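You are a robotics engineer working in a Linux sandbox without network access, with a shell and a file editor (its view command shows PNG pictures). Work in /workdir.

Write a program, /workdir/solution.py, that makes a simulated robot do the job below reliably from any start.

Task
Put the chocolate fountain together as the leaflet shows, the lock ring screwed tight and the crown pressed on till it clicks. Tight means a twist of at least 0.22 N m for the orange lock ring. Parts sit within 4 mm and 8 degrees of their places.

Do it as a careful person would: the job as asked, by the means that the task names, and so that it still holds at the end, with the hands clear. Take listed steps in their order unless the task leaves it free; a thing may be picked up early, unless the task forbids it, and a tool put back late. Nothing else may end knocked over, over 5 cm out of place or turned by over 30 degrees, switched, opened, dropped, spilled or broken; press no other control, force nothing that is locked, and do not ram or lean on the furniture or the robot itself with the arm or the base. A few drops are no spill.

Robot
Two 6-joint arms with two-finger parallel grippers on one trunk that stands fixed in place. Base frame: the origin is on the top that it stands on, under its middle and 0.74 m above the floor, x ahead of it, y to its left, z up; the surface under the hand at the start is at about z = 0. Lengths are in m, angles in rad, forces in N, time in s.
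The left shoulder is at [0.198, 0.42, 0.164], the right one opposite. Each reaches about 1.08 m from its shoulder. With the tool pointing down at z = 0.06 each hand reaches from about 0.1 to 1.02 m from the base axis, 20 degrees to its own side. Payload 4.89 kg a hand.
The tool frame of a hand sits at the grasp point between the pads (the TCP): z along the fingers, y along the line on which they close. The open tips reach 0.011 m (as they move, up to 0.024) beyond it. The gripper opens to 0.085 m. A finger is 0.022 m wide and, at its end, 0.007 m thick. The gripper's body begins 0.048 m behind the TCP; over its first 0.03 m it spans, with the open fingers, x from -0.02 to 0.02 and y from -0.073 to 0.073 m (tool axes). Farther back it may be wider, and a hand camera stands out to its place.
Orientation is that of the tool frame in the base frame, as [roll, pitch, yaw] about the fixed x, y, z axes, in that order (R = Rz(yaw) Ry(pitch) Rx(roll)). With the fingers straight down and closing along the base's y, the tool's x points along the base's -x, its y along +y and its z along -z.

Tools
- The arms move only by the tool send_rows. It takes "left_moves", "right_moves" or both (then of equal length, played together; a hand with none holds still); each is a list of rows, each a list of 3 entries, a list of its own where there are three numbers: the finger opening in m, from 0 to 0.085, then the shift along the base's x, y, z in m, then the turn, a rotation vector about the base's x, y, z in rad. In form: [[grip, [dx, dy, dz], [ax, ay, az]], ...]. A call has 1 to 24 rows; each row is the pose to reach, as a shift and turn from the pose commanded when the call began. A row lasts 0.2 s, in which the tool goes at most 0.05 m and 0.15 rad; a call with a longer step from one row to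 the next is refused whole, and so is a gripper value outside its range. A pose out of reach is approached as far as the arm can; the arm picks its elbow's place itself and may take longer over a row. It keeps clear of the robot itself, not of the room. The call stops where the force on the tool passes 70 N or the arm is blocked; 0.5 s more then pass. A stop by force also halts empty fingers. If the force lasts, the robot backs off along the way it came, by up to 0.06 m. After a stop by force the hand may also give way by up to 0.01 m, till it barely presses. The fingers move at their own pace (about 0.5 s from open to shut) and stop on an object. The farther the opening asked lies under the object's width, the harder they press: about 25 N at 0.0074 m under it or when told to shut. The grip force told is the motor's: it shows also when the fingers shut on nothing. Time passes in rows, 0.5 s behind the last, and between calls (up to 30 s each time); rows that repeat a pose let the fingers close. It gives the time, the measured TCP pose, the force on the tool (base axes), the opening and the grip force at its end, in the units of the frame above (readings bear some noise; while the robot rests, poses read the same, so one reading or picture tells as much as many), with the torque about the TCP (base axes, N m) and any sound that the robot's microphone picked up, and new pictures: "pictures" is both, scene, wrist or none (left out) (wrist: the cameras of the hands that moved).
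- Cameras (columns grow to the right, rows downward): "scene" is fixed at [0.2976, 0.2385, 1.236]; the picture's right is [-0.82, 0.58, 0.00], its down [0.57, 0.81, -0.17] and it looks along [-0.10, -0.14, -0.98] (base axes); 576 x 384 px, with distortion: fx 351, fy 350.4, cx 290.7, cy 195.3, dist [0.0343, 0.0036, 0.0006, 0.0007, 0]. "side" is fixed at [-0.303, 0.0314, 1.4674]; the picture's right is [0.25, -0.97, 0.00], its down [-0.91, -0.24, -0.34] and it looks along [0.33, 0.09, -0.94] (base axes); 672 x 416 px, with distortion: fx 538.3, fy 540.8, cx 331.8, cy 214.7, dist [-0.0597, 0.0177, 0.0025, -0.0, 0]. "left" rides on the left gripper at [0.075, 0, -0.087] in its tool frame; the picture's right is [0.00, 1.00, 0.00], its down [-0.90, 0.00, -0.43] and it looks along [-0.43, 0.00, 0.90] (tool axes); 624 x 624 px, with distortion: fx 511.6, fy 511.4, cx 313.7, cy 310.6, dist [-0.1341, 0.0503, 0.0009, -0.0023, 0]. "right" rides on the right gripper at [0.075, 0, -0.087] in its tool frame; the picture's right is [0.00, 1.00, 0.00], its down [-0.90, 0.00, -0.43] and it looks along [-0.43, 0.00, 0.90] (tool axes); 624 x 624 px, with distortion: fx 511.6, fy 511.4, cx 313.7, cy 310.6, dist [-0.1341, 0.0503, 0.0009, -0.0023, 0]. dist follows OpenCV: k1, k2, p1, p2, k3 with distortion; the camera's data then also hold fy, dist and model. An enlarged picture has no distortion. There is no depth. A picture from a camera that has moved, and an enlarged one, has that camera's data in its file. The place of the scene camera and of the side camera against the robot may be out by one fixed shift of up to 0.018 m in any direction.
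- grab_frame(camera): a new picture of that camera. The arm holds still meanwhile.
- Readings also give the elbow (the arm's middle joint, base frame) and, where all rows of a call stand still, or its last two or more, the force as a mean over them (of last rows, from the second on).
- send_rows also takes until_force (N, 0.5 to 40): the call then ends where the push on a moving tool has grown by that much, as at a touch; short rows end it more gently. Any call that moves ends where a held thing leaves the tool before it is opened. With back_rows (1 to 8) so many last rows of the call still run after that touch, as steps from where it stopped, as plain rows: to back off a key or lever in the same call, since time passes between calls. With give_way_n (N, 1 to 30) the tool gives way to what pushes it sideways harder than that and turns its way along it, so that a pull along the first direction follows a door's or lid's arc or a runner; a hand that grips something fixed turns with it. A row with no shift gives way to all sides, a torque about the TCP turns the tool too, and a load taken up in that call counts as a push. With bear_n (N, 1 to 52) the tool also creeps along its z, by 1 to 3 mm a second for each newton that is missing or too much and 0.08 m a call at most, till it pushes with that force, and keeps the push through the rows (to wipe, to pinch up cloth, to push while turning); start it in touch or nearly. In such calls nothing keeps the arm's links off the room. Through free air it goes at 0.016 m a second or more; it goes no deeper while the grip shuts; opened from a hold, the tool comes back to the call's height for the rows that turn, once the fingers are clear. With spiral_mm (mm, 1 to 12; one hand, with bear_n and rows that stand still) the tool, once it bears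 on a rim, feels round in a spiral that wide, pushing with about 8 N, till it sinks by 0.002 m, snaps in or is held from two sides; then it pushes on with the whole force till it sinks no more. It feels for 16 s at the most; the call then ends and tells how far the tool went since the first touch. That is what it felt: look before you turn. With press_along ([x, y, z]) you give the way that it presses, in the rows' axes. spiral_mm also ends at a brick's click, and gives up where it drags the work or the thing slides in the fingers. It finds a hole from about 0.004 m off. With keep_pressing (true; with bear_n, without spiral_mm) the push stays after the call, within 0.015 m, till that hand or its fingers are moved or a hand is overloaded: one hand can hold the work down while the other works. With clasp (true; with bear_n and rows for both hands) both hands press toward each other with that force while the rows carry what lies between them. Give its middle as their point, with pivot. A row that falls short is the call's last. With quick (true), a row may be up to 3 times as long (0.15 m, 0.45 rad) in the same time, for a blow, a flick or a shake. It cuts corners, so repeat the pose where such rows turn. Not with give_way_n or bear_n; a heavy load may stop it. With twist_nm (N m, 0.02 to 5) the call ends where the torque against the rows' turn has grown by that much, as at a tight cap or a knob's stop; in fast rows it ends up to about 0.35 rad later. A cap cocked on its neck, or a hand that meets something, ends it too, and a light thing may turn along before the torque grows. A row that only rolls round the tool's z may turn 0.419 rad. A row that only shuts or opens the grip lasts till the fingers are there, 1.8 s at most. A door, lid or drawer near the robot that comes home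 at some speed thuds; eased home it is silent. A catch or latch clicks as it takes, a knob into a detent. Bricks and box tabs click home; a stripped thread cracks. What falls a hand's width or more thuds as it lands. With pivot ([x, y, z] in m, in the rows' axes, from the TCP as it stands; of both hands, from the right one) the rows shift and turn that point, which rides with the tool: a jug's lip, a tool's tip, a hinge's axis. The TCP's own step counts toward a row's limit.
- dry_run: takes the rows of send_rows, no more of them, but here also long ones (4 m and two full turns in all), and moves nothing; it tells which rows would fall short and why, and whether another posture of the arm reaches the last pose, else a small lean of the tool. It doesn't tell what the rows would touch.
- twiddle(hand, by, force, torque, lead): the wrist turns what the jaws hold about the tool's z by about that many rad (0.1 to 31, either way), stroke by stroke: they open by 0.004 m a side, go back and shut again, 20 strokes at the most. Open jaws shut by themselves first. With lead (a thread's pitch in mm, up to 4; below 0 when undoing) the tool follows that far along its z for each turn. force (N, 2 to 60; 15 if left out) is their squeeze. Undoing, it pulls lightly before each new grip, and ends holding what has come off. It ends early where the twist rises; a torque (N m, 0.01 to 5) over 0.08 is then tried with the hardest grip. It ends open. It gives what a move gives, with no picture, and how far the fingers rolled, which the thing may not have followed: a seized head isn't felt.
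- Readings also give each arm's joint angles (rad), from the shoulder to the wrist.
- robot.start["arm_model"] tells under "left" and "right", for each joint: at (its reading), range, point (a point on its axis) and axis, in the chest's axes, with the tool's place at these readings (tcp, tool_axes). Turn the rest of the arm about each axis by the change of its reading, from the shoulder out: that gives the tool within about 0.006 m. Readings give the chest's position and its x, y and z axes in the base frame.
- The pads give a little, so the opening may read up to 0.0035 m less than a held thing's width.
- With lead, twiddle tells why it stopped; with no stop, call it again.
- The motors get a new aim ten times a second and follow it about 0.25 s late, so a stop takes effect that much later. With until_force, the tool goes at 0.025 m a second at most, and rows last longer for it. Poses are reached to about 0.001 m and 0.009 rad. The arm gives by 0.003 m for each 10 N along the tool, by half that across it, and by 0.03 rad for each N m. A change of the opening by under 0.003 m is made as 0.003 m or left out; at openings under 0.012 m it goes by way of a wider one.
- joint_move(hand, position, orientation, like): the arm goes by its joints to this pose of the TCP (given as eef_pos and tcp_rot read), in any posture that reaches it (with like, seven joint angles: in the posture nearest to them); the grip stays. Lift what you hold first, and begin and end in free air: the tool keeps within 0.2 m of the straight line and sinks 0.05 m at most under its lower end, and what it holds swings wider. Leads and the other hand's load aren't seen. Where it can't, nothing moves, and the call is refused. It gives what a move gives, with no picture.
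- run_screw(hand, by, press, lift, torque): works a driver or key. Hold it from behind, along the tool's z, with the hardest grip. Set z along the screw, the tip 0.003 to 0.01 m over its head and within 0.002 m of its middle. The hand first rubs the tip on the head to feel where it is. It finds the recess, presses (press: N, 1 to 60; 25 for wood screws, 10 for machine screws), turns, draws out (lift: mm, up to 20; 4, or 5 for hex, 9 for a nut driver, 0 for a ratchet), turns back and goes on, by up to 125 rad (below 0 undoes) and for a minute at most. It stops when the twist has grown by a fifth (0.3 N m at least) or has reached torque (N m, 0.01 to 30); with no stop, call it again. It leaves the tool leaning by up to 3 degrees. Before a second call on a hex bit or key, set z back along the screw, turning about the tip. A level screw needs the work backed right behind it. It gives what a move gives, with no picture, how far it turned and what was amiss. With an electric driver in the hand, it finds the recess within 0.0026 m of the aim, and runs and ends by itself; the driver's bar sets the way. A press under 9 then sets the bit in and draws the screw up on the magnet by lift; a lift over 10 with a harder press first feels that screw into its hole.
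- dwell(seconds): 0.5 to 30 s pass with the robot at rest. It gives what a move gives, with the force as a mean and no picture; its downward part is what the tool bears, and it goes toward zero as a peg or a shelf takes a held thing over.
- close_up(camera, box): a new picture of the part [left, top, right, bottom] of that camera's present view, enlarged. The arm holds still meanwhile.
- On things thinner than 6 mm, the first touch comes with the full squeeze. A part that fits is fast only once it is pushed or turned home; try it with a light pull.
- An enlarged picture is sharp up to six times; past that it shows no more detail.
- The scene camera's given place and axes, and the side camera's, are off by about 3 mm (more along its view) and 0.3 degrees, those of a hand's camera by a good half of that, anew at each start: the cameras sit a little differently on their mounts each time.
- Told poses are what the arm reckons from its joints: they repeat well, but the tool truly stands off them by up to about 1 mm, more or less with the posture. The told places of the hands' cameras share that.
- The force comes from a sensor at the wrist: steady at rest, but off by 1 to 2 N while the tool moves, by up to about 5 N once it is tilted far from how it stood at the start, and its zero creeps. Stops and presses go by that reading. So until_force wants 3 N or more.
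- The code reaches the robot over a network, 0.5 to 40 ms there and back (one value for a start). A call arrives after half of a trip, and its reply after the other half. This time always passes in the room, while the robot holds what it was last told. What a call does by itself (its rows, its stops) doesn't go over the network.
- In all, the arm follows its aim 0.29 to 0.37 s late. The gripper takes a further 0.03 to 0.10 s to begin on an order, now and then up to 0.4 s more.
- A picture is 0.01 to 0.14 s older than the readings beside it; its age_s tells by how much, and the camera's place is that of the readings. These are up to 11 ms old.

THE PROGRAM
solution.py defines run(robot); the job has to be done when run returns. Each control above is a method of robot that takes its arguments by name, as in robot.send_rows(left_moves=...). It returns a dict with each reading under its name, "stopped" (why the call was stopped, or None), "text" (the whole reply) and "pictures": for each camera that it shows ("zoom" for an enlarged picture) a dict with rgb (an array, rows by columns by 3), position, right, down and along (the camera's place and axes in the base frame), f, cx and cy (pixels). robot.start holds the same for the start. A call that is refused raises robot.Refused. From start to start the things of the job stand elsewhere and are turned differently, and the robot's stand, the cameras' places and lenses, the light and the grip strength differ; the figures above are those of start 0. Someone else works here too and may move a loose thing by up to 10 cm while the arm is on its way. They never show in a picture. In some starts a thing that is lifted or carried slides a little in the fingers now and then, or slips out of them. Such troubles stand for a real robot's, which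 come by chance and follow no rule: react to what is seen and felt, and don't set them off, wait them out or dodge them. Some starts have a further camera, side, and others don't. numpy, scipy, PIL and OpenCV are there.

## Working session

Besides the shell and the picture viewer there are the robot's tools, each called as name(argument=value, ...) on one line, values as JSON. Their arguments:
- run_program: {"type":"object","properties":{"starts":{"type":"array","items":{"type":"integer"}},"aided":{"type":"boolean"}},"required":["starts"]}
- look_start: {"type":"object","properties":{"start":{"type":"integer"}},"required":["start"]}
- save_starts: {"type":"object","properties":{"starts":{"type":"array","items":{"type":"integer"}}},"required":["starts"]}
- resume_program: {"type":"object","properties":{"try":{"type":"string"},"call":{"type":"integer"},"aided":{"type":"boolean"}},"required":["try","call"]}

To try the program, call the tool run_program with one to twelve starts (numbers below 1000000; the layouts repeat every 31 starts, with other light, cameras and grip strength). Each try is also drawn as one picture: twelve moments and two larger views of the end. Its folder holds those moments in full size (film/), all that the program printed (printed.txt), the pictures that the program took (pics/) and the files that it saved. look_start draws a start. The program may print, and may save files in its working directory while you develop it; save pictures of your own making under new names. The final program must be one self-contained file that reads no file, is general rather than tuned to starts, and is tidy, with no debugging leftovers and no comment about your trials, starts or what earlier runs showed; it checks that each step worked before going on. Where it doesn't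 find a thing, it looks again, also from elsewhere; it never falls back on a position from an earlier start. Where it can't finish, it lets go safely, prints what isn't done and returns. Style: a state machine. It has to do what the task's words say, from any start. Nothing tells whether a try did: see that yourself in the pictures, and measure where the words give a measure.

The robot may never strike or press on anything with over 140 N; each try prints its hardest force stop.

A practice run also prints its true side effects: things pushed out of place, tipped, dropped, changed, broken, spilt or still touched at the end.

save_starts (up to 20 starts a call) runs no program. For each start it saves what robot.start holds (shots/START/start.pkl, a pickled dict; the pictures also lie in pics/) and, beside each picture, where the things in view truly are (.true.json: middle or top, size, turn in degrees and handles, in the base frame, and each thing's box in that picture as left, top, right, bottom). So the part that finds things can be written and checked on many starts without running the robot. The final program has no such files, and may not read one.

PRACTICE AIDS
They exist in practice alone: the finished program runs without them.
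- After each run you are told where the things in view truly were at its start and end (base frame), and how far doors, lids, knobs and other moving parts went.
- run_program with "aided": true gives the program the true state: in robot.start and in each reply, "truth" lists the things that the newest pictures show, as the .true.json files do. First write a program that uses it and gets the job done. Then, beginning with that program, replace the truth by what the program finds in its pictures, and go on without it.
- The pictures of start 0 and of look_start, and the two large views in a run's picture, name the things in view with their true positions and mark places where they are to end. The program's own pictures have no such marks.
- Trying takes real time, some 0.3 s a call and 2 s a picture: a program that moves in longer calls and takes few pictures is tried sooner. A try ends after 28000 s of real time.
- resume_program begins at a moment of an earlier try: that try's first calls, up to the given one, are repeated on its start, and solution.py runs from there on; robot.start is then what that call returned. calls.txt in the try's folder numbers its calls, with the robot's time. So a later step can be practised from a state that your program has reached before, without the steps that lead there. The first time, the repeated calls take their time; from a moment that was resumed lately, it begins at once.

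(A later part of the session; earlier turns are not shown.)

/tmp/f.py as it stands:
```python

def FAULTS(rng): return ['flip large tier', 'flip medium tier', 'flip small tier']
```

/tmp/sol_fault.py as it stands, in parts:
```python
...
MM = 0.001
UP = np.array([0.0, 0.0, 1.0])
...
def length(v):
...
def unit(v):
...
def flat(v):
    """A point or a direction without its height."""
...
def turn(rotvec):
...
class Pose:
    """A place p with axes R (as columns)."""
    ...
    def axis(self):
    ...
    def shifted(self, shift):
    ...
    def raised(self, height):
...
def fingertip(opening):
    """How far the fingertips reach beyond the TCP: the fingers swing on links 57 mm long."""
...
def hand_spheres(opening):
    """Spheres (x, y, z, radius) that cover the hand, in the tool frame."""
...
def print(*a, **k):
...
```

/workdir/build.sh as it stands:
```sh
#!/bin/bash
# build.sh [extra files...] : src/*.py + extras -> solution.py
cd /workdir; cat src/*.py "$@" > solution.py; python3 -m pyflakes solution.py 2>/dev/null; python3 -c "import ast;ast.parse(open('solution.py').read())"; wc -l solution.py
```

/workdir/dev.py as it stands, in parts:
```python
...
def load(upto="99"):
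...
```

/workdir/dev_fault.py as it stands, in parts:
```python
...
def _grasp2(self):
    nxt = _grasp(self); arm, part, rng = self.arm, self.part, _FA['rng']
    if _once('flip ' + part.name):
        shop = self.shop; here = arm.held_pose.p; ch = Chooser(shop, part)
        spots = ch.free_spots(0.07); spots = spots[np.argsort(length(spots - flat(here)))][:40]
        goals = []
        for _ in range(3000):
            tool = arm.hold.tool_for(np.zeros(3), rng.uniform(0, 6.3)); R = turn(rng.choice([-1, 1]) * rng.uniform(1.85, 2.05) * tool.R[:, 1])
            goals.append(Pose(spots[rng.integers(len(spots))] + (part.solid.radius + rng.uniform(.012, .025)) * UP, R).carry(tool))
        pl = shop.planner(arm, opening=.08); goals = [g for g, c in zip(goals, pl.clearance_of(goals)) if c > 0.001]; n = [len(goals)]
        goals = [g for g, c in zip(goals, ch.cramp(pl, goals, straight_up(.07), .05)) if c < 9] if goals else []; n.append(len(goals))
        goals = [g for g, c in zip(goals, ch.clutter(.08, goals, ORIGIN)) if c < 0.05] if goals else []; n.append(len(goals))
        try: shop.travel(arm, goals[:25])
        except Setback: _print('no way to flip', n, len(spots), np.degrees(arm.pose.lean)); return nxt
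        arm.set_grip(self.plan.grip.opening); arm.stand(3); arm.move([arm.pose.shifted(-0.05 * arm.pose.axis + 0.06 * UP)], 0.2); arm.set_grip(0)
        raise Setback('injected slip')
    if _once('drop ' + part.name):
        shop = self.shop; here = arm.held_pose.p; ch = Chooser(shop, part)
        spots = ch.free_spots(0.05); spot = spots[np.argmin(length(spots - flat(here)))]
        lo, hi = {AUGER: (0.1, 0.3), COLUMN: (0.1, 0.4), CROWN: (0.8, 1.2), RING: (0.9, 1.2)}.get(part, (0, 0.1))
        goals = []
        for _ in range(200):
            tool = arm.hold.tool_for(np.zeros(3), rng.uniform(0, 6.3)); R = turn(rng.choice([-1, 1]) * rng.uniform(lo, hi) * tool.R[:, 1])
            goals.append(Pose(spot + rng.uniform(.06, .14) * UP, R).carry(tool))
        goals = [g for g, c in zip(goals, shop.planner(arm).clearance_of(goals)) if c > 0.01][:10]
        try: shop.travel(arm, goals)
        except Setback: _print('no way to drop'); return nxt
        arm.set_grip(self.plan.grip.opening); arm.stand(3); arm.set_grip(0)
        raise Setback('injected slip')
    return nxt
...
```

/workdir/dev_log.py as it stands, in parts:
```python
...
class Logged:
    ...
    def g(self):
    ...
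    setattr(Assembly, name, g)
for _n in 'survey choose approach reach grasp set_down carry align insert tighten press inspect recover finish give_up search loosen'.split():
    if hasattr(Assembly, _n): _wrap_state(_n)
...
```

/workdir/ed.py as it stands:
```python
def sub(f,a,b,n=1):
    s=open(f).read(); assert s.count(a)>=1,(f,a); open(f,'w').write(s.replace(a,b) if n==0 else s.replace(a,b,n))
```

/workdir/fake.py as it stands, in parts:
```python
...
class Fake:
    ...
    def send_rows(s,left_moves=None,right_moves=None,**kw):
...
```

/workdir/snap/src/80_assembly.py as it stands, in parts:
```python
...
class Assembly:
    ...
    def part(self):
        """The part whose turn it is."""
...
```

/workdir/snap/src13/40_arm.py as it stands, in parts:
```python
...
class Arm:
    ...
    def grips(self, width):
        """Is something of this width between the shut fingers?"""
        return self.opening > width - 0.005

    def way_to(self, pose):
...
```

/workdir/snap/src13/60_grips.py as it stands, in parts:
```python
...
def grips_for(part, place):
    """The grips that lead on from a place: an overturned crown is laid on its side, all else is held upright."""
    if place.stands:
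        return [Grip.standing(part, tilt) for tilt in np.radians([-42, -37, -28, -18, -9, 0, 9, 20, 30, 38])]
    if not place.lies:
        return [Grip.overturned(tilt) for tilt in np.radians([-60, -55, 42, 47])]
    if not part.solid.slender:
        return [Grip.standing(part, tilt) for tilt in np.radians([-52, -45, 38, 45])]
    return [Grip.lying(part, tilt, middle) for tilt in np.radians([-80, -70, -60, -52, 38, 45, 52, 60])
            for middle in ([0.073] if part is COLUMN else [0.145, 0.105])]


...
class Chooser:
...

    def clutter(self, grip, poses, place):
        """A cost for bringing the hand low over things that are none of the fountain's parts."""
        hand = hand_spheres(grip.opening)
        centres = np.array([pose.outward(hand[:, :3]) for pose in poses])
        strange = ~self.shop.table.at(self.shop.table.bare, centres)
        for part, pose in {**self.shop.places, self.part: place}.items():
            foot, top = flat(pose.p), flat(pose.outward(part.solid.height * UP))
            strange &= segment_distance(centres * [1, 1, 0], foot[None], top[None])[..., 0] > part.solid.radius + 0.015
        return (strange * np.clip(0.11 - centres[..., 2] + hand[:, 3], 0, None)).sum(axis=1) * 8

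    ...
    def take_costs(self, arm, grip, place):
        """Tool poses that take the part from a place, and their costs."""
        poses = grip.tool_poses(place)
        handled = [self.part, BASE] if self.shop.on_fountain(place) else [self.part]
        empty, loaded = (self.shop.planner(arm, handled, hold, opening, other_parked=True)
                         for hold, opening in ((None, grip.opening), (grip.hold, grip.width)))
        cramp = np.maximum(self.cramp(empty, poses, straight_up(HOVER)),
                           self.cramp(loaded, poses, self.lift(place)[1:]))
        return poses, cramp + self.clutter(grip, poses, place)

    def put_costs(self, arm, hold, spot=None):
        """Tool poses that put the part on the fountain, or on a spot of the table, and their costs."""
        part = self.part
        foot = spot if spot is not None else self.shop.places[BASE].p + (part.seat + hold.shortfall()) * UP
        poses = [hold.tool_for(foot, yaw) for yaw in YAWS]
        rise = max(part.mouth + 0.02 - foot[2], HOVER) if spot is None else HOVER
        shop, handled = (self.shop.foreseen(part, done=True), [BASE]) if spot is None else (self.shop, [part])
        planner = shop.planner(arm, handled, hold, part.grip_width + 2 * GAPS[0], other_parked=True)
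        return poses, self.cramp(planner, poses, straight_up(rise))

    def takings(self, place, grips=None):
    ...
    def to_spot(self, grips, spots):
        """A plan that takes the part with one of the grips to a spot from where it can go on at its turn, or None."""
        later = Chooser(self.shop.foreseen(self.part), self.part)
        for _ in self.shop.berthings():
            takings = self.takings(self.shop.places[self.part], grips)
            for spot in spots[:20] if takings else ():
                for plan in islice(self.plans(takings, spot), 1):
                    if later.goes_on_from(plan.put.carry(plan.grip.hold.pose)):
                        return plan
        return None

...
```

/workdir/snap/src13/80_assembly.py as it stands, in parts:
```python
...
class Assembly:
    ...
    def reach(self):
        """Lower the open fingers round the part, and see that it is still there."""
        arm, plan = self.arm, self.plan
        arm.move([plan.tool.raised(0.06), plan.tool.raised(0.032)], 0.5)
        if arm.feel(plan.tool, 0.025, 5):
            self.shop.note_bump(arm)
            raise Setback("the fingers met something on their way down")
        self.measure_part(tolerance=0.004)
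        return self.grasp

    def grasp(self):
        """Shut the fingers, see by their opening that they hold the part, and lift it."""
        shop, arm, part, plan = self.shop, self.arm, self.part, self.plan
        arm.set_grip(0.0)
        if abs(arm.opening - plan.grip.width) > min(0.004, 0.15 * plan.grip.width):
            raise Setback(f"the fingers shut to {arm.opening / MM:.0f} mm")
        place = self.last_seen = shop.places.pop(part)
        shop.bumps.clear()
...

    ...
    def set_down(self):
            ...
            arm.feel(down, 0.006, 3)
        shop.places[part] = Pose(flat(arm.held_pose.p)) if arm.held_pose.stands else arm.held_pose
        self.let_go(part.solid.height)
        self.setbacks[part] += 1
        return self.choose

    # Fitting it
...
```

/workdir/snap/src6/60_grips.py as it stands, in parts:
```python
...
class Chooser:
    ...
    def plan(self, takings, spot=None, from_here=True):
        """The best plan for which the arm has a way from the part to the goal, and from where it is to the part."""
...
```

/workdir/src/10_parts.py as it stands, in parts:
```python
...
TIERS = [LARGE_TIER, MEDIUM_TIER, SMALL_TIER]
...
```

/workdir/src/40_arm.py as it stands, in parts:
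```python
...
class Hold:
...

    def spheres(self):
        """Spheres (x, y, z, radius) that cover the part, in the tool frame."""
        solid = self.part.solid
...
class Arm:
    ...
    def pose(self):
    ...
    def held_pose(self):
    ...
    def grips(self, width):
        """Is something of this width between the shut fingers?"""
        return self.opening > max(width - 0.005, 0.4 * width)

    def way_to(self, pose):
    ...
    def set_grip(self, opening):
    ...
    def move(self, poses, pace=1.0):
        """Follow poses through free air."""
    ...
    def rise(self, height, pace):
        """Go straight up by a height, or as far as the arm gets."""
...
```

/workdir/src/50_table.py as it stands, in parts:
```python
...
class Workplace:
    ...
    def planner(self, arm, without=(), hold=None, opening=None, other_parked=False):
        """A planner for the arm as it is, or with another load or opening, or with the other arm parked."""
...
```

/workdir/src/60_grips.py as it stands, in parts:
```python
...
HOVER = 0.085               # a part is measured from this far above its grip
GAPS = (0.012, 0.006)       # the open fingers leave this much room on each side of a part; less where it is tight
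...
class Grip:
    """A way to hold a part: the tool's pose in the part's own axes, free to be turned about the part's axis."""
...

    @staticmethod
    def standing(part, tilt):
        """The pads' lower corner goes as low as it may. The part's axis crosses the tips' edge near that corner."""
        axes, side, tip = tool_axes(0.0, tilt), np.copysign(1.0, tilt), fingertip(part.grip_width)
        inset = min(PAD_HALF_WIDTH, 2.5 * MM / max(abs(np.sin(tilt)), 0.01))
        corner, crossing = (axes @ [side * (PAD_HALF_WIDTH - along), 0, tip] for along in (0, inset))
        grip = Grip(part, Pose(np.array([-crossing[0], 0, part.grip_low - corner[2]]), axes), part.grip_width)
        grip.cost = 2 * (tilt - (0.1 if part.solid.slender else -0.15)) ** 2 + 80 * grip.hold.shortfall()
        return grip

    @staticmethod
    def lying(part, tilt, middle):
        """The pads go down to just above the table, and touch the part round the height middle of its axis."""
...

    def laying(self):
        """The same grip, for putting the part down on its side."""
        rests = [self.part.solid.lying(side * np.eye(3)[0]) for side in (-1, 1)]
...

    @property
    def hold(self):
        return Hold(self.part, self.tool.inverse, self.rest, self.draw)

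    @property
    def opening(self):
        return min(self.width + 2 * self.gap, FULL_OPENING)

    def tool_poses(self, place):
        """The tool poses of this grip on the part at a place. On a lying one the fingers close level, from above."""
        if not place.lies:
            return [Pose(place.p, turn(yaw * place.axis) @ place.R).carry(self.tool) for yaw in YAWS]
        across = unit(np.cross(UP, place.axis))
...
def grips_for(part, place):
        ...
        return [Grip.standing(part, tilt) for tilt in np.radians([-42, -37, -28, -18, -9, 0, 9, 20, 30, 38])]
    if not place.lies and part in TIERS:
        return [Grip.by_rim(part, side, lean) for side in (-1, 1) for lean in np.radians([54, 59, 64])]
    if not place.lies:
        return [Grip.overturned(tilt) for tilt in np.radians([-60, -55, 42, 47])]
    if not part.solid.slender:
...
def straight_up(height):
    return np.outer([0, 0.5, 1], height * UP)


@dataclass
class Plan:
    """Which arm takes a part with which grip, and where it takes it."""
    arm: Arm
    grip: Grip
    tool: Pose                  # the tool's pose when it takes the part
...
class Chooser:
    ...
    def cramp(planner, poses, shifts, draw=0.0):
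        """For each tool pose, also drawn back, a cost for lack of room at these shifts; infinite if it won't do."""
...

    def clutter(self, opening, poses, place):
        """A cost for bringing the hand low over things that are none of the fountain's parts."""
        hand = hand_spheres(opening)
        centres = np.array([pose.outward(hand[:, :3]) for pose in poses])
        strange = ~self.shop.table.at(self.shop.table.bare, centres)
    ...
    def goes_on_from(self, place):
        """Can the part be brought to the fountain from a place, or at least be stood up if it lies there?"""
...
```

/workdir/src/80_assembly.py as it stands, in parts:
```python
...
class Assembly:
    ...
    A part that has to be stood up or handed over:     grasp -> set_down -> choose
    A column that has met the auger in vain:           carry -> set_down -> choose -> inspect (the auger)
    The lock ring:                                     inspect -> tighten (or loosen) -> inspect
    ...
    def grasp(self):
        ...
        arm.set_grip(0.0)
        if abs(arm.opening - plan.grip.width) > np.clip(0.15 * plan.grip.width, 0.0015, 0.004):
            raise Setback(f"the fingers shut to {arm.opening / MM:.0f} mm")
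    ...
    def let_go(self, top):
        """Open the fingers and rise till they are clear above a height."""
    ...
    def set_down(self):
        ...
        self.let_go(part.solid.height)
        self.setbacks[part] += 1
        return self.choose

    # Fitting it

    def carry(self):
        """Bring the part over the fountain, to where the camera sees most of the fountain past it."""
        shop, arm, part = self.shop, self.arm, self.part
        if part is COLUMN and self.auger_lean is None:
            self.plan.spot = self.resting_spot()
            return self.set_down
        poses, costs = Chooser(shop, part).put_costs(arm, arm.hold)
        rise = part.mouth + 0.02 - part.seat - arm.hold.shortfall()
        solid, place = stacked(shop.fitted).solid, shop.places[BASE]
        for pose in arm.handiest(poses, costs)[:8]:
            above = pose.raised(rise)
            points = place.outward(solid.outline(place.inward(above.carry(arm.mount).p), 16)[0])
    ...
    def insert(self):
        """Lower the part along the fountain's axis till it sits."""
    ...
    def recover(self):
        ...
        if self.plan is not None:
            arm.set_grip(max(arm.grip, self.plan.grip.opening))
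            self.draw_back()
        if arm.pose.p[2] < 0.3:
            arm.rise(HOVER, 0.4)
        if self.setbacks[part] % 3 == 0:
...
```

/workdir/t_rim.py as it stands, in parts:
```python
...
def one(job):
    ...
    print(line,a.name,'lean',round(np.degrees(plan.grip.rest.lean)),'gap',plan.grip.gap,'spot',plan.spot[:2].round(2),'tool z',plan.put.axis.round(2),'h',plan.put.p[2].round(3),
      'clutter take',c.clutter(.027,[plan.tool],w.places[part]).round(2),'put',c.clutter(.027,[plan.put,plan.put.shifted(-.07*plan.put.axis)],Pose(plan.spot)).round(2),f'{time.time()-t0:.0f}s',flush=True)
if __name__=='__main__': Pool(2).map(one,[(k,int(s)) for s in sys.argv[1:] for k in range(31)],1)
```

resume_program(try="047_start13", call=160, aided=true)

```text
start 13: the program ran to its end; ended at 478 s after 8 calls; force stops 0; side effects: none; picture: runs/048_start13/film.png
truly, at the start (base frame, m): fountain base middle [0.3, 0.128, 0.046], turned 105.0 degrees; fountain basin middle [0.264, 0.531, 0.016], turned -9.0 degrees; white auger middle [0.54, 0.023, 0.082], turned -53.0 degrees; fountain column middle [0.279, 0.306, 0.071], turned -85.0 degrees; large tier middle [0.229, -0.103, 0.018], turned 96.0 degrees; medium tier middle [0.494, -0.271, 0.017], turned -127.0 degrees; small tier middle [0.144, -0.264, 0.015], turned 99.0 degrees; orange lock ring middle [0.122, 0.259, 0.007], turned 116.0 degrees; purple crown middle [0.474, 0.203, 0.012], turned 154.0 degrees; drying block middle [0.519, 0.052, 0.015], turned -53.0 degrees; leaflet middle [0.698, 0.025, 0.133], turned -90.0 degrees; milk pan middle [0.68, -0.41, 0.049], turned -90.0 degrees
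truly, at the end (base frame, m): fountain base middle [0.299, 0.128, 0.046], turned 105.0 degrees; fountain basin middle [0.3, 0.128, 0.071], turned -84.0 degrees; white auger middle [0.3, 0.128, 0.134], turned -53.0 degrees; fountain column middle [0.299, 0.127, 0.143], turned -114.0 degrees; large tier middle [0.404, 0.007, 0.018], turned 43.0 degrees; medium tier middle [0.494, -0.271, 0.017], turned -127.0 degrees; small tier middle [0.144, -0.264, 0.015], turned 99.0 degrees; orange lock ring middle [0.299, 0.128, 0.084], turned 109.0 degrees; purple crown middle [0.474, 0.203, 0.012], turned 154.0 degrees; drying block middle [0.519, 0.052, 0.015], turned -53.0 degrees; leaflet middle [0.698, 0.025, 0.133], turned -90.0 degrees; milk pan middle [0.68, -0.41, 0.049], turned -90.0 degrees
[0.4516, -0.0576, 0.1114] 0.027 ([0.437, -0.009, 0.061], 50)
[0.4573, -0.0744, 0.1148] 0.027 ([0.44, -0.024, 0.062], 52)
[0.4615, -0.091, 0.1184] 0.027 ([0.443, -0.039, 0.063], 54)
[0.4666, -0.1074, 0.1221] 0.027 ([0.446, -0.053, 0.064], 56)
[0.4712, -0.1234, 0.126] 0.027 ([0.448, -0.067, 0.065], 59)
[0.4707, -0.1234, 0.146] 0.027 ([0.445, -0.07, 0.067], 80)
[0.4712, -0.1236, 0.1666] 0.027 ([0.397, 0.005, 0.024], 163)
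[0.4711, -0.1236, 0.1862] 0.027 ([0.404, 0.007, 0.018], 180)
```

```bash
cd /workdir; cat > /tmp/p.py <<'EOF'

def run(robot):
    r = robot.start; h = 'right'
    R = Rotation.from_euler('xyz', r[h + '_tcp_rot']).as_matrix(); z = R[:, 2]; hinge = unit(np.cross(z, -UP)); back = -unit(flat(z))
    def step(g, d, a, n):
        o = robot.send_rows(**{h + '_moves': [[g, (np.array(d) * (i + 1) / n).tolist(), (hinge * a * (i + 1) / n).tolist()] for i in range(n)]}, pictures='both')
        t = [t for t in o['truth'] if t['name'] == 'large tier']
        print(o[h + '_eef_pos'], o[h + '_grip_width'], o[h + '_joint angles'], t and (t[0]['centre'], t[0]['tilt']), o['stopped'])
    step(.027, [0, 0, 0], 0, 2)
    for _ in range(6): step(.027, .008 * back, .11, 3)
    for _ in range(2): step(.027, .01 * back, 0, 3)
    for _ in range(2): step(.027, .02 * UP, 0, 2)
EOF
./build.sh /tmp/p.py
```

```text
2362 solution.py
```

resume_program(try="047_start13", call=160, aided=true)

```text
start 13: the program ran to its end; ended at 482 s after 11 calls; force stops 0; side effects: none; picture: runs/049_start13/film.png
truly, at the start (base frame, m): fountain base middle [0.3, 0.128, 0.046], turned 105.0 degrees; fountain basin middle [0.264, 0.531, 0.016], turned -9.0 degrees; white auger middle [0.54, 0.023, 0.082], turned -53.0 degrees; fountain column middle [0.279, 0.306, 0.071], turned -85.0 degrees; large tier middle [0.229, -0.103, 0.018], turned 96.0 degrees; medium tier middle [0.494, -0.271, 0.017], turned -127.0 degrees; small tier middle [0.144, -0.264, 0.015], turned 99.0 degrees; orange lock ring middle [0.122, 0.259, 0.007], turned 116.0 degrees; purple crown middle [0.474, 0.203, 0.012], turned 154.0 degrees; drying block middle [0.519, 0.052, 0.015], turned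 -53.0 degrees; leaflet middle [0.698, 0.025, 0.133], turned -90.0 degrees; milk pan middle [0.68, -0.41, 0.049], turned -90.0 degrees
truly, at the end (base frame, m): fountain base middle [0.299, 0.128, 0.046], turned 105.0 degrees; fountain basin middle [0.3, 0.128, 0.071], turned -84.0 degrees; fountain column middle [0.299, 0.127, 0.143], turned -114.0 degrees; large tier middle [0.441, -0.018, 0.018], turned -17.0 degrees; medium tier middle [0.494, -0.271, 0.017], turned -127.0 degrees; small tier middle [0.144, -0.264, 0.015], turned 99.0 degrees; orange lock ring middle [0.299, 0.128, 0.084], turned 109.0 degrees; purple crown middle [0.474, 0.203, 0.012], turned 154.0 degrees; drying block middle [0.519, 0.052, 0.015], turned -53.0 degrees; leaflet middle [0.698, 0.025, 0.133], turned -90.0 degrees; milk pan middle [0.68, -0.41, 0.049], turned -90.0 degrees
[0.4516, -0.0576, 0.1114] 0.027 [0.003, 0.393, 0.0, 2.112, 1.604, 0.353, 2.211] ([0.437, -0.009, 0.061], 50) None
[0.4548, -0.0654, 0.1111] 0.027 [0.0, 0.347, 0.0, 2.143, 1.794, 0.428, 2.398] ([0.439, -0.013, 0.061], 49) None
[0.4566, -0.0737, 0.1111] 0.027 [0.003, 0.302, 0.0, 2.161, 1.929, 0.513, 2.539] ([0.44, -0.016, 0.06], 48) None
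[0.4587, -0.0818, 0.1111] 0.027 [0.012, 0.265, 0.0, 2.164, 2.012, 0.602, 2.646] ([0.441, -0.02, 0.059], 45) None
[0.4611, -0.0886, 0.1112] 0.027 [0.03, 0.234, 0.0, 2.161, 2.073, 0.695, 2.731] ([0.442, -0.023, 0.057], 43) None
[0.463, -0.097, 0.1108] 0.027 [0.047, 0.201, 0.0, 2.159, 2.124, 0.794, 2.805] ([0.441, -0.018, 0.018], 0) None
[0.4657, -0.1041, 0.1112] 0.027 [0.072, 0.178, 0.0, 2.145, 2.152, 0.894, 2.868] ([0.441, -0.018, 0.018], 0) None
[0.4685, -0.1135, 0.111] 0.027 [0.052, 0.175, 0.0, 2.145, 2.131, 0.897, 2.841] ([0.441, -0.018, 0.018], 0) None
[0.4708, -0.1228, 0.1111] 0.027 [0.031, 0.171, 0.0, 2.145, 2.11, 0.901, 2.813] ([0.441, -0.018, 0.018], 0) None
[0.4706, -0.1227, 0.1305] 0.027 [0.031, 0.134, 0.0, 2.122, 2.053, 0.901, 2.815] ([0.441, -0.018, 0.018], 0) None
[0.4709, -0.1235, 0.151] 0.027 [0.03, 0.101, 0.0, 2.096, 1.991, 0.901, 2.813] ([0.441, -0.018, 0.018], 0) None
```

```bash
cd /workdir; python3 -c "
import pickle;s=pickle.load(open('shots/0/start.pkl','rb'));print(s['arm_model']['right']['range'])"
cp snap/src13/40_arm.py snap/src13/60_grips.py snap/src13/80_assembly.py src/
cat > /tmp/e4.py <<'EOF'
from ed import sub
f='src/40_arm.py'
sub(f,'''    def spheres(self):
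''','''    @property
    def by_rim(self):
        """Is it pinched by its wall, rather than gripped across its axis?"""
        return abs(self.pose.axis[1]) > 0.5

    def spheres(self):
''')
sub(f,'''        return self.opening > width - 0.005
''','''        return self.opening > max(width - 0.005, 0.4 * width)
''')
f='src/60_grips.py'
sub(f,'''    def laying(self):
''','''    @staticmethod
    def pinching(tier, side, lean):
        """The pads pinch the skirt of an upside-down tier. It is let go on its edge, leaning so as to fall upright."""
        skirt = np.insert(tier.solid.profiles[0][:9], 1, 0.0, axis=1)
        rim, width = skirt[0], 3 * MM
        tips = np.array([np.interp(0.018, length(skirt - rim), values) for values in skirt.T])
        x, z, tilt = np.array([0.0, side, 0.0]), unit(tips - rim), turn([0.0, -lean, 0.0])
        tool = Pose(tips - fingertip(width) * z, np.column_stack([x, np.cross(z, x), z]))
        return Grip(tier, tool, width, cost=lean, rest=Pose(tilt @ rim * UP, tilt))

    def laying(self):
''')
sub(f,'''    def tool_poses(self, place):
        """The tool poses of this grip on the part at a place. The fingers close level and come from above."""''',
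'''    def short_of(self, tool, gap):
        """A pose on the open fingers' way to the tool's pose: from above, or along the wall that they will pinch."""
        return tool.shifted(gap * (-tool.axis if self.hold.by_rim else UP))

    def tool_poses(self, place):
        """The tool poses of this grip on the part at a place. On a lying one the fingers close level, from above."""''')
sub(f,'''    if not place.lies:
        return [Grip.overturned''','''    if not place.lies and part in TIERS:
        return [Grip.pinching(part, side, lean) for side in (-1, 1) for lean in np.radians([54, 59, 64])]
    if not place.lies:
        return [Grip.overturned''')
sub(f,'''an overturned crown is laid on its side, all else is held upright."""''','''an overturned part is set on its side, all else is held upright."""''')
sub(f,'''    return np.outer([0, 0.5, 1], height * UP)
''','''    return np.outer([0, 0.5, 1], height * UP)


def shedding(tool, share=1.0):
    """The tool turned downward and drawn back, so that a tier that leans on its lower finger slides off."""
    ahead = share * unit(flat(tool.axis))
    return Pose(tool.p - 0.06 * ahead, turn(0.8 * np.cross(UP, ahead)) @ tool.R)
''')
sub(f,'''    def clutter(self, grip, poses, place):''','''    def clutter(self, opening, poses, place):''')
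sub(f,'''        hand = hand_spheres(grip.opening)
        centres''','''        hand = hand_spheres(opening)
        centres''')
sub(f,'''        return poses, cramp + self.clutter(grip, poses, place)
''','''        if grip.hold.by_rim:
            cramp += self.cramp(empty, [grip.short_of(pose, 0.06) for pose in poses], straight_up(HOVER))
        return poses, cramp + self.clutter(grip.opening, poses, place)
''')
sub(f,'''        return poses, self.cramp(planner, poses, straight_up(rise))
''','''        costs = self.cramp(planner, poses, straight_up(rise))
        if hold.by_rim:
            empty = shop.planner(arm, handled, other_parked=True)
            costs += self.cramp(empty, [shedding(pose) for pose in poses], straight_up(rise))
            costs[self.clutter(2 * GAPS[0], poses, Pose(spot)) > 0.05] = np.inf     # the hand lies along the table
        return poses, costs
''')
EOF
PYTHONPATH=. python3 /tmp/e4.py
```

```text
[[-2.96706, 2.96706], [-1.65806, 1.95477], [0.0, 0.0], [0.03491, 2.86234], [-1.15192, 4.76475], [-2.96706, 2.96706], [-3.05433, 3.05433]]
```

```bash
cd /workdir; cat > /tmp/e5.py <<'EOF'
from ed import sub
f='src/60_grips.py'
sub(f,'''            empty = shop.planner(arm, handled, other_parked=True)
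            costs += self.cramp(empty, [shedding(pose) for pose in poses], straight_up(rise))
''','''            for share in (0.2, 0.5, 1.0):
                shed = [shedding(pose, share) for pose in poses]
                costs = np.maximum(costs, self.cramp(planner, shed, [0 * UP, share * rise * UP]))
''')
sub(f,'''                    if later.goes_on_from(plan.put.carry(plan.grip.hold.pose)):
''','''                    hold = plan.grip.hold
                    if later.goes_on_from(Pose(spot) if hold.by_rim else plan.put.carry(hold.pose)):
''')
f='src/80_assembly.py'
sub(f,'''        arm.move([plan.tool.raised(0.06), plan.tool.raised(0.032)], 0.5)
''','''        arm.move([plan.grip.short_of(plan.tool, gap) for gap in (0.06, 0.032)], 0.5)
''')
sub(f,'''> min(0.004, 0.15 * plan.grip.width):''','''> np.clip(0.15 * plan.grip.width, 0.0015, 0.004):''')
sub(f,'''        shop.places[part] = Pose(flat(arm.held_pose.p)) if arm.held_pose.stands else arm.held_pose
        self.let_go(part.solid.height)
        self.setbacks[part] += 1
        return self.choose
''','''        self.setbacks[part] += 1
        if arm.hold.by_rim:
            return self.topple
        shop.places[part] = Pose(flat(arm.held_pose.p)) if arm.held_pose.stands else arm.held_pose
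        self.let_go(part.solid.height)
        return self.choose

    def topple(self):
        """Let a tier that has been set on its edge fall upright. Where it comes to rest has to be seen."""
        arm = self.arm
        self.last_seen, arm.hold = arm.held_pose, None
        arm.set_grip(self.plan.grip.opening)
        arm.move([shedding(arm.pose)], 0.25)
        arm.rise(HOVER, 0.4)
        return self.search
''')
sub(f,'''            arm.set_grip(max(arm.grip, self.plan.grip.opening))
''','''            arm.set_grip(max(arm.grip, self.plan.grip.opening))
            if self.plan.grip.hold.by_rim and length(arm.pose.p - self.plan.tool.p) < 0.03:
                arm.move([self.plan.grip.short_of(arm.pose, 0.032)], 0.2)
''')
sub(f,'''    A column that has met''','''    A tier that has fallen upside down:                grasp -> set_down -> topple -> search -> choose
    A column that has met''')
f='dev_log.py'
sub(f,"search loosen'","search loosen topple'")
f='dev_fault.py'
sub(f,"rng.uniform(.012, .025)","rng.uniform(.012, .025) + (.066 - part.solid.radius) * 1.0")
EOF
PYTHONPATH=. python3 /tmp/e5.py; awk 'length>120' src/*.py; sed -i 's/c.clutter(.027,\[plan.put,plan.put.shifted(-.07\*plan.put.axis)\]/c.clutter(.027,[plan.put,shedding(plan.put)]/' t_rim.py; timeout 570 python3 t_rim.py 1 2 | cut -c1-170 > /tmp/rim.txt; wc -l /tmp/rim.txt; grep -v "take \[0.\] put \[0. 0.\] [0-9]s" /tmp/rim.txt
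```

```text
62 /tmp/rim.txt
22 1 small [0.11 0.12] base [0.28 0.1 ] left lean 64 gap 0.012 spot [ 0.35 -0.1 ] tool z [-0.93  0.25 -0.26] h 0.075 clutter take [0.] put [0.  0.4] 3s
 5 1 large [ 0.28 -0.28] base [ 0.2 -0. ] room medium tier
 3 2 small [ 0.17 -0.37] base [ 0.31 -0.04] NONE 6s
 4 2 large [ 0.24 -0.18] base [0.28 0.05] left lean 54 gap 0.012 spot [0.35 0.25] tool z [-0.5  -0.86 -0.13] h 0.107 clutter take [0.18] put [0. 0.] 3s
29 1 small [ 0.08 -0.22] base [0.07 0.17] NONE 160s
29 2 small [ 0.13 -0.25] base [0.07 0.17] NONE 133s
```

```bash
cd /workdir; cat > /tmp/e6.py <<'EOF'
from ed import sub
f='src/60_grips.py'
sub(f,'''        if hold.by_rim:
            for share in (0.2, 0.5, 1.0):
                shed = [shedding(pose, share) for pose in poses]
                costs = np.maximum(costs, self.cramp(planner, shed, [0 * UP, share * rise * UP]))
            costs[self.clutter(2 * GAPS[0], poses, Pose(spot)) > 0.05] = np.inf     # the hand lies along the table
''','''        for share in (0.15, 0.5, 1.0) if hold.by_rim else ():       # then the hand lies low along the table
            shed = [shedding(pose, share) for pose in poses]
            costs = np.maximum(costs, self.cramp(planner, shed, [0 * UP, share * rise * UP]))
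            costs[self.clutter(2 * GAPS[0], shed, Pose(spot)) > 0.02] = np.inf
''')
EOF
PYTHONPATH=. python3 /tmp/e6.py; ./build.sh dev_log.py dev_fault.py /tmp/f.py
```

```text
2526 solution.py
```

run_program(starts=[13,3,10], aided=true)

```text
start 13: the program ran to its end; ended at 575 s after 210 calls; force stops 0; side effects: none; picture: runs/050_start13/film.png
truly, at the start (base frame, m): fountain base middle [0.3, 0.128, 0.046], turned 105.0 degrees; fountain basin middle [0.264, 0.531, 0.016], turned -9.0 degrees; white auger middle [0.54, 0.023, 0.082], turned -53.0 degrees; fountain column middle [0.279, 0.306, 0.071], turned -85.0 degrees; large tier middle [0.229, -0.103, 0.018], turned 96.0 degrees; medium tier middle [0.494, -0.271, 0.017], turned -127.0 degrees; small tier middle [0.144, -0.264, 0.015], turned 99.0 degrees; orange lock ring middle [0.122, 0.259, 0.007], turned 116.0 degrees; purple crown middle [0.474, 0.203, 0.012], turned 154.0 degrees; drying block middle [0.519, 0.052, 0.015], turned -53.0 degrees; leaflet middle [0.698, 0.025, 0.133], turned -90.0 degrees; milk pan middle [0.68, -0.41, 0.049], turned -90.0 degrees
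truly, at the end (base frame, m): fountain base middle [0.299, 0.128, 0.046], turned 101.0 degrees; fountain basin middle [0.299, 0.128, 0.071], turned -87.0 degrees; white auger middle [0.299, 0.128, 0.134], turned -52.0 degrees; fountain column middle [0.3, 0.128, 0.143], turned -114.0 degrees; large tier middle [0.3, 0.128, 0.121], turned 111.0 degrees; medium tier middle [0.3, 0.128, 0.154], turned -113.0 degrees; small tier middle [0.3, 0.128, 0.184], turned 129.0 degrees; orange lock ring middle [0.299, 0.128, 0.084], turned 105.0 degrees; purple crown middle [0.3, 0.128, 0.216], turned 169.0 degrees
['flip large tier', 'flip medium tier', 'flip small tier']
basin: fitted, +0.0 mm from its seat, leaning by 0.2 degrees
lock ring: screwed tight with 0.36 N m, -0.2 mm from its seat, leaning by 0.7 degrees
auger: fitted, +1.0 mm from its seat, leaning by 0.9 degrees
column: fitted, +0.0 mm from its seat, leaning by 0.2 degrees
INJECT flip large tier call 123
large tier: Chooser.cramp() takes 3 positional arguments but 4 were given
large tier: fitted, +0.0 mm from its seat, leaning by 0.6 degrees
medium tier: it is not where it was
INJECT flip medium tier call 151
medium tier: Chooser.cramp() takes 3 positional arguments but 4 were given
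medium tier: fitted, +0.1 mm from its seat, leaning by 0.3 degrees
INJECT flip small tier call 180
small tier: Chooser.cramp() takes 3 positional arguments but 4 were given
small tier: fitted, +0.9 mm from its seat, leaning by 0.8 degrees
crown: clicked home, +0.8 mm from its seat, leaning by 0.1 degrees
The fountain is put together.

start 3: the program ran to its end; ended at 558 s after 205 calls; force stops 0; side effects: none; picture: runs/050_start3/film.png
truly, at the start (base frame, m): fountain base middle [0.314, -0.042, 0.046], turned -52.0 degrees; fountain basin middle [0.111, 0.209, 0.016], turned 57.0 degrees; white auger middle [0.439, -0.349, 0.082], turned -95.0 degrees; fountain column middle [0.11, -0.187, 0.071], turned 61.0 degrees; large tier middle [0.303, -0.285, 0.018], turned -170.0 degrees; medium tier middle [0.409, -0.497, 0.017], turned 110.0 degrees; small tier middle [0.224, -0.477, 0.015], turned -60.0 degrees; orange lock ring middle [0.415, 0.243, 0.007], turned -85.0 degrees; purple crown middle [0.465, -0.069, 0.012], turned 6.0 degrees; milk pan middle [0.68, -0.61, 0.049], turned -90.0 degrees; leaflet middle [0.665, -0.021, 0.133], turned -82.0 degrees; drying block middle [0.443, -0.314, 0.015], turned -95.0 degrees
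truly, at the end (base frame, m): fountain base middle [0.314, -0.042, 0.046], turned -52.0 degrees; fountain basin middle [0.314, -0.041, 0.071], turned 57.0 degrees; white auger middle [0.314, -0.042, 0.134], turned -80.0 degrees; fountain column middle [0.315, -0.042, 0.143], turned 61.0 degrees; large tier middle [0.315, -0.042, 0.121], turned -141.0 degrees; medium tier middle [0.315, -0.042, 0.155], turned -175.0 degrees; small tier middle [0.315, -0.042, 0.184], turned 15.0 degrees; orange lock ring middle [0.314, -0.042, 0.084], turned -137.0 degrees; purple crown middle [0.315, -0.042, 0.216], turned 21.0 degrees
['flip large tier', 'flip medium tier', 'flip small tier']
basin: fitted, +0.6 mm from its seat, leaning by 0.2 degrees
lock ring: screwed tight with 0.35 N m, +0.3 mm from its seat, leaning by 0.6 degrees
auger: fitted, +2.0 mm from its seat, leaning by 1.0 degrees
column: fitted, +0.3 mm from its seat, leaning by 0.1 degrees
INJECT flip large tier call 138
large tier: Chooser.cramp() takes 3 positional arguments but 4 were given
large tier: fitted, +0.0 mm from its seat, leaning by 0.2 degrees
INJECT flip medium tier call 157
medium tier: Chooser.cramp() takes 3 positional arguments but 4 were given
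medium tier: fitted, +0.9 mm from its seat, leaning by 0.2 degrees
INJECT flip small tier call 175
small tier: Chooser.cramp() takes 3 positional arguments but 4 were given
small tier: fitted, +0.5 mm from its seat, leaning by 0.5 degrees
crown: clicked home, +0.2 mm from its seat, leaning by 0.3 degrees
The fountain is put together.

start 10: the program ran to its end; ended at 589 s after 215 calls; force stops 0; side effects: none; picture: runs/050_start10/film.png
truly, at the start (base frame, m): fountain base middle [0.234, 0.23, 0.046], turned 83.0 degrees; fountain basin middle [0.403, 0.582, 0.016], turned -167.0 degrees; white auger middle [0.413, -0.029, 0.082], turned -114.0 degrees; fountain column middle [0.307, 0.387, 0.071], turned -100.0 degrees; large tier middle [0.282, 0.02, 0.018], turned 3.0 degrees; medium tier middle [0.411, -0.186, 0.017], turned -129.0 degrees; small tier middle [0.22, -0.211, 0.015], turned -159.0 degrees; orange lock ring middle [0.231, 0.608, 0.007], turned 116.0 degrees; purple crown middle [0.426, 0.266, 0.012], turned -32.0 degrees; drying block middle [0.427, 0.004, 0.015], turned -114.0 degrees; leaflet middle [0.629, 0.126, 0.133], turned -87.0 degrees; milk pan middle [0.68, -0.31, 0.049], turned -90.0 degrees
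truly, at the end (base frame, m): fountain base middle [0.233, 0.231, 0.046], turned 79.0 degrees; fountain basin middle [0.233, 0.231, 0.071], turned 129.0 degrees; white auger middle [0.232, 0.231, 0.134], turned -85.0 degrees; fountain column middle [0.232, 0.231, 0.143], turned -145.0 degrees; large tier middle [0.232, 0.231, 0.121], turned 18.0 degrees; medium tier middle [0.232, 0.231, 0.154], turned -99.0 degrees; small tier middle [0.232, 0.231, 0.184], turned 171.0 degrees; orange lock ring middle [0.233, 0.231, 0.084], turned 14.0 degrees; purple crown middle [0.232, 0.231, 0.216], turned -18.0 degrees
['flip large tier', 'flip medium tier', 'flip small tier']
basin: fitted, +0.6 mm from its seat, leaning by 0.1 degrees
lock ring: screwed tight with 0.40 N m, +0.5 mm from its seat, leaning by 0.1 degrees
auger: fitted, +0.7 mm from its seat, leaning by 5.2 degrees
column: fitted, +0.3 mm from its seat, leaning by 0.1 degrees
INJECT flip large tier call 135
large tier: Chooser.cramp() takes 3 positional arguments but 4 were given
large tier: fitted, +0.7 mm from its seat, leaning by 0.4 degrees
INJECT flip medium tier call 154
medium tier: Chooser.cramp() takes 3 positional arguments but 4 were given
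medium tier: fitted, +0.6 mm from its seat, leaning by 0.3 degrees
INJECT flip small tier call 184
small tier: Chooser.cramp() takes 3 positional arguments but 4 were given
small tier: fitted, +0.2 mm from its seat, leaning by 0.5 degrees
crown: clicked home, +0.1 mm from its seat, leaning by 0.1 degrees
The fountain is put together.
```

```bash
cd /workdir; python3 - <<'EOF'
from ed import sub
sub('dev_fault.py',"ch.cramp(pl, goals, straight_up(.07), .05)","ch.cramp(pl, [g.shifted(-.05 * g.axis) for g in goals], straight_up(.07))")
EOF
./build.sh dev_log.py dev_fault.py /tmp/f.py
```

```text
2526 solution.py
```

run_program(starts=[13,3], aided=true)

```text
start 13: the program ran to its end; ended at 1041 s after 395 calls; force stops 0; side effects: none; picture: runs/051_start13/film.png
truly, at the start (base frame, m): fountain base middle [0.3, 0.128, 0.046], turned 105.0 degrees; fountain basin middle [0.264, 0.531, 0.016], turned -9.0 degrees; white auger middle [0.54, 0.023, 0.082], turned -53.0 degrees; fountain column middle [0.279, 0.306, 0.071], turned -85.0 degrees; large tier middle [0.229, -0.103, 0.018], turned 96.0 degrees; medium tier middle [0.494, -0.271, 0.017], turned -127.0 degrees; small tier middle [0.144, -0.264, 0.015], turned 99.0 degrees; orange lock ring middle [0.122, 0.259, 0.007], turned 116.0 degrees; purple crown middle [0.474, 0.203, 0.012], turned 154.0 degrees; drying block middle [0.519, 0.052, 0.015], turned -53.0 degrees; leaflet middle [0.698, 0.025, 0.133], turned -90.0 degrees; milk pan middle [0.68, -0.41, 0.049], turned -90.0 degrees
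truly, at the end (base frame, m): fountain base middle [0.299, 0.128, 0.046], turned 105.0 degrees; fountain basin middle [0.299, 0.127, 0.071], turned -84.0 degrees; white auger middle [0.299, 0.128, 0.134], turned -54.0 degrees; fountain column middle [0.3, 0.128, 0.143], turned -115.0 degrees; large tier middle [0.3, 0.128, 0.121], turned 17.0 degrees; medium tier middle [0.3, 0.128, 0.154], turned -99.0 degrees; small tier middle [0.3, 0.128, 0.184], turned 56.0 degrees; orange lock ring middle [0.299, 0.128, 0.084], turned 109.0 degrees; purple crown middle [0.3, 0.128, 0.216], turned 138.0 degrees
['flip large tier', 'flip medium tier', 'flip small tier']
basin: fitted, -0.0 mm from its seat, leaning by 0.2 degrees
lock ring: screwed tight with 0.36 N m, +0.0 mm from its seat, leaning by 1.0 degrees
auger: fitted, -0.4 mm from its seat, leaning by 0.1 degrees
column: fitted, -0.1 mm from its seat, leaning by 0.0 degrees
INJECT flip large tier call 121
large tier: injected slip
large tier: the fingers shut to 5 mm
large tier: the fingers shut to 5 mm
large tier: the fingers shut to 5 mm
large tier: the fingers shut to 5 mm
large tier: the fingers shut to 5 mm
large tier: the fingers shut to 5 mm
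large tier: fitted, +0.4 mm from its seat, leaning by 0.9 degrees
INJECT flip medium tier call 256
medium tier: injected slip
medium tier: fitted, +0.4 mm from its seat, leaning by 0.2 degrees
INJECT flip small tier call 321
small tier: injected slip
small tier: fitted, +0.6 mm from its seat, leaning by 0.5 degrees
crown: clicked home, +0.4 mm from its seat, leaning by 0.5 degrees
The fountain is put together.

start 3: the program ran to its end; ended at 938 s after 338 calls; force stops 0; side effects: none; picture: runs/051_start3/film.png
truly, at the start (base frame, m): fountain base middle [0.314, -0.042, 0.046], turned -52.0 degrees; fountain basin middle [0.111, 0.209, 0.016], turned 57.0 degrees; white auger middle [0.439, -0.349, 0.082], turned -95.0 degrees; fountain column middle [0.11, -0.187, 0.071], turned 61.0 degrees; large tier middle [0.303, -0.285, 0.018], turned -170.0 degrees; medium tier middle [0.409, -0.497, 0.017], turned 110.0 degrees; small tier middle [0.224, -0.477, 0.015], turned -60.0 degrees; orange lock ring middle [0.415, 0.243, 0.007], turned -85.0 degrees; purple crown middle [0.465, -0.069, 0.012], turned 6.0 degrees; milk pan middle [0.68, -0.61, 0.049], turned -90.0 degrees; leaflet middle [0.665, -0.021, 0.133], turned -82.0 degrees; drying block middle [0.443, -0.314, 0.015], turned -95.0 degrees
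truly, at the end (base frame, m): fountain base middle [0.314, -0.042, 0.046], turned -52.0 degrees; fountain basin middle [0.314, -0.041, 0.071], turned 57.0 degrees; white auger middle [0.314, -0.042, 0.134], turned -76.0 degrees; fountain column middle [0.314, -0.042, 0.143], turned 61.0 degrees; large tier middle [0.314, -0.042, 0.121], turned -121.0 degrees; medium tier middle [0.314, -0.042, 0.155], turned -21.0 degrees; small tier middle [0.314, -0.042, 0.184], turned 68.0 degrees; orange lock ring middle [0.314, -0.042, 0.084], turned -147.0 degrees; purple crown middle [0.314, -0.042, 0.216], turned 6.0 degrees
['flip large tier', 'flip medium tier', 'flip small tier']
basin: fitted, +0.8 mm from its seat, leaning by 0.1 degrees
lock ring: screwed tight with 0.38 N m, +0.2 mm from its seat, leaning by 0.8 degrees
auger: fitted, +0.1 mm from its seat, leaning by 0.1 degrees
column: fitted, +0.4 mm from its seat, leaning by 0.5 degrees
INJECT flip large tier call 131
no way to flip [12, 7, 7] 40 108.379726861053
large tier: it is not in the hand
large tier: fitted, +0.9 mm from its seat, leaning by 0.8 degrees
INJECT flip medium tier call 196
medium tier: injected slip
medium tier: fitted, +0.9 mm from its seat, leaning by 0.6 degrees
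INJECT flip small tier call 260
no way to flip [32, 26, 21] 40 116.30670312842847
small tier: it is not in the hand
small tier: it is not on the fountain
small tier: fitted, +1.3 mm from its seat, leaning by 0.9 degrees
crown: clicked home, +0.1 mm from its seat, leaning by 0.3 degrees
The fountain is put together.
```

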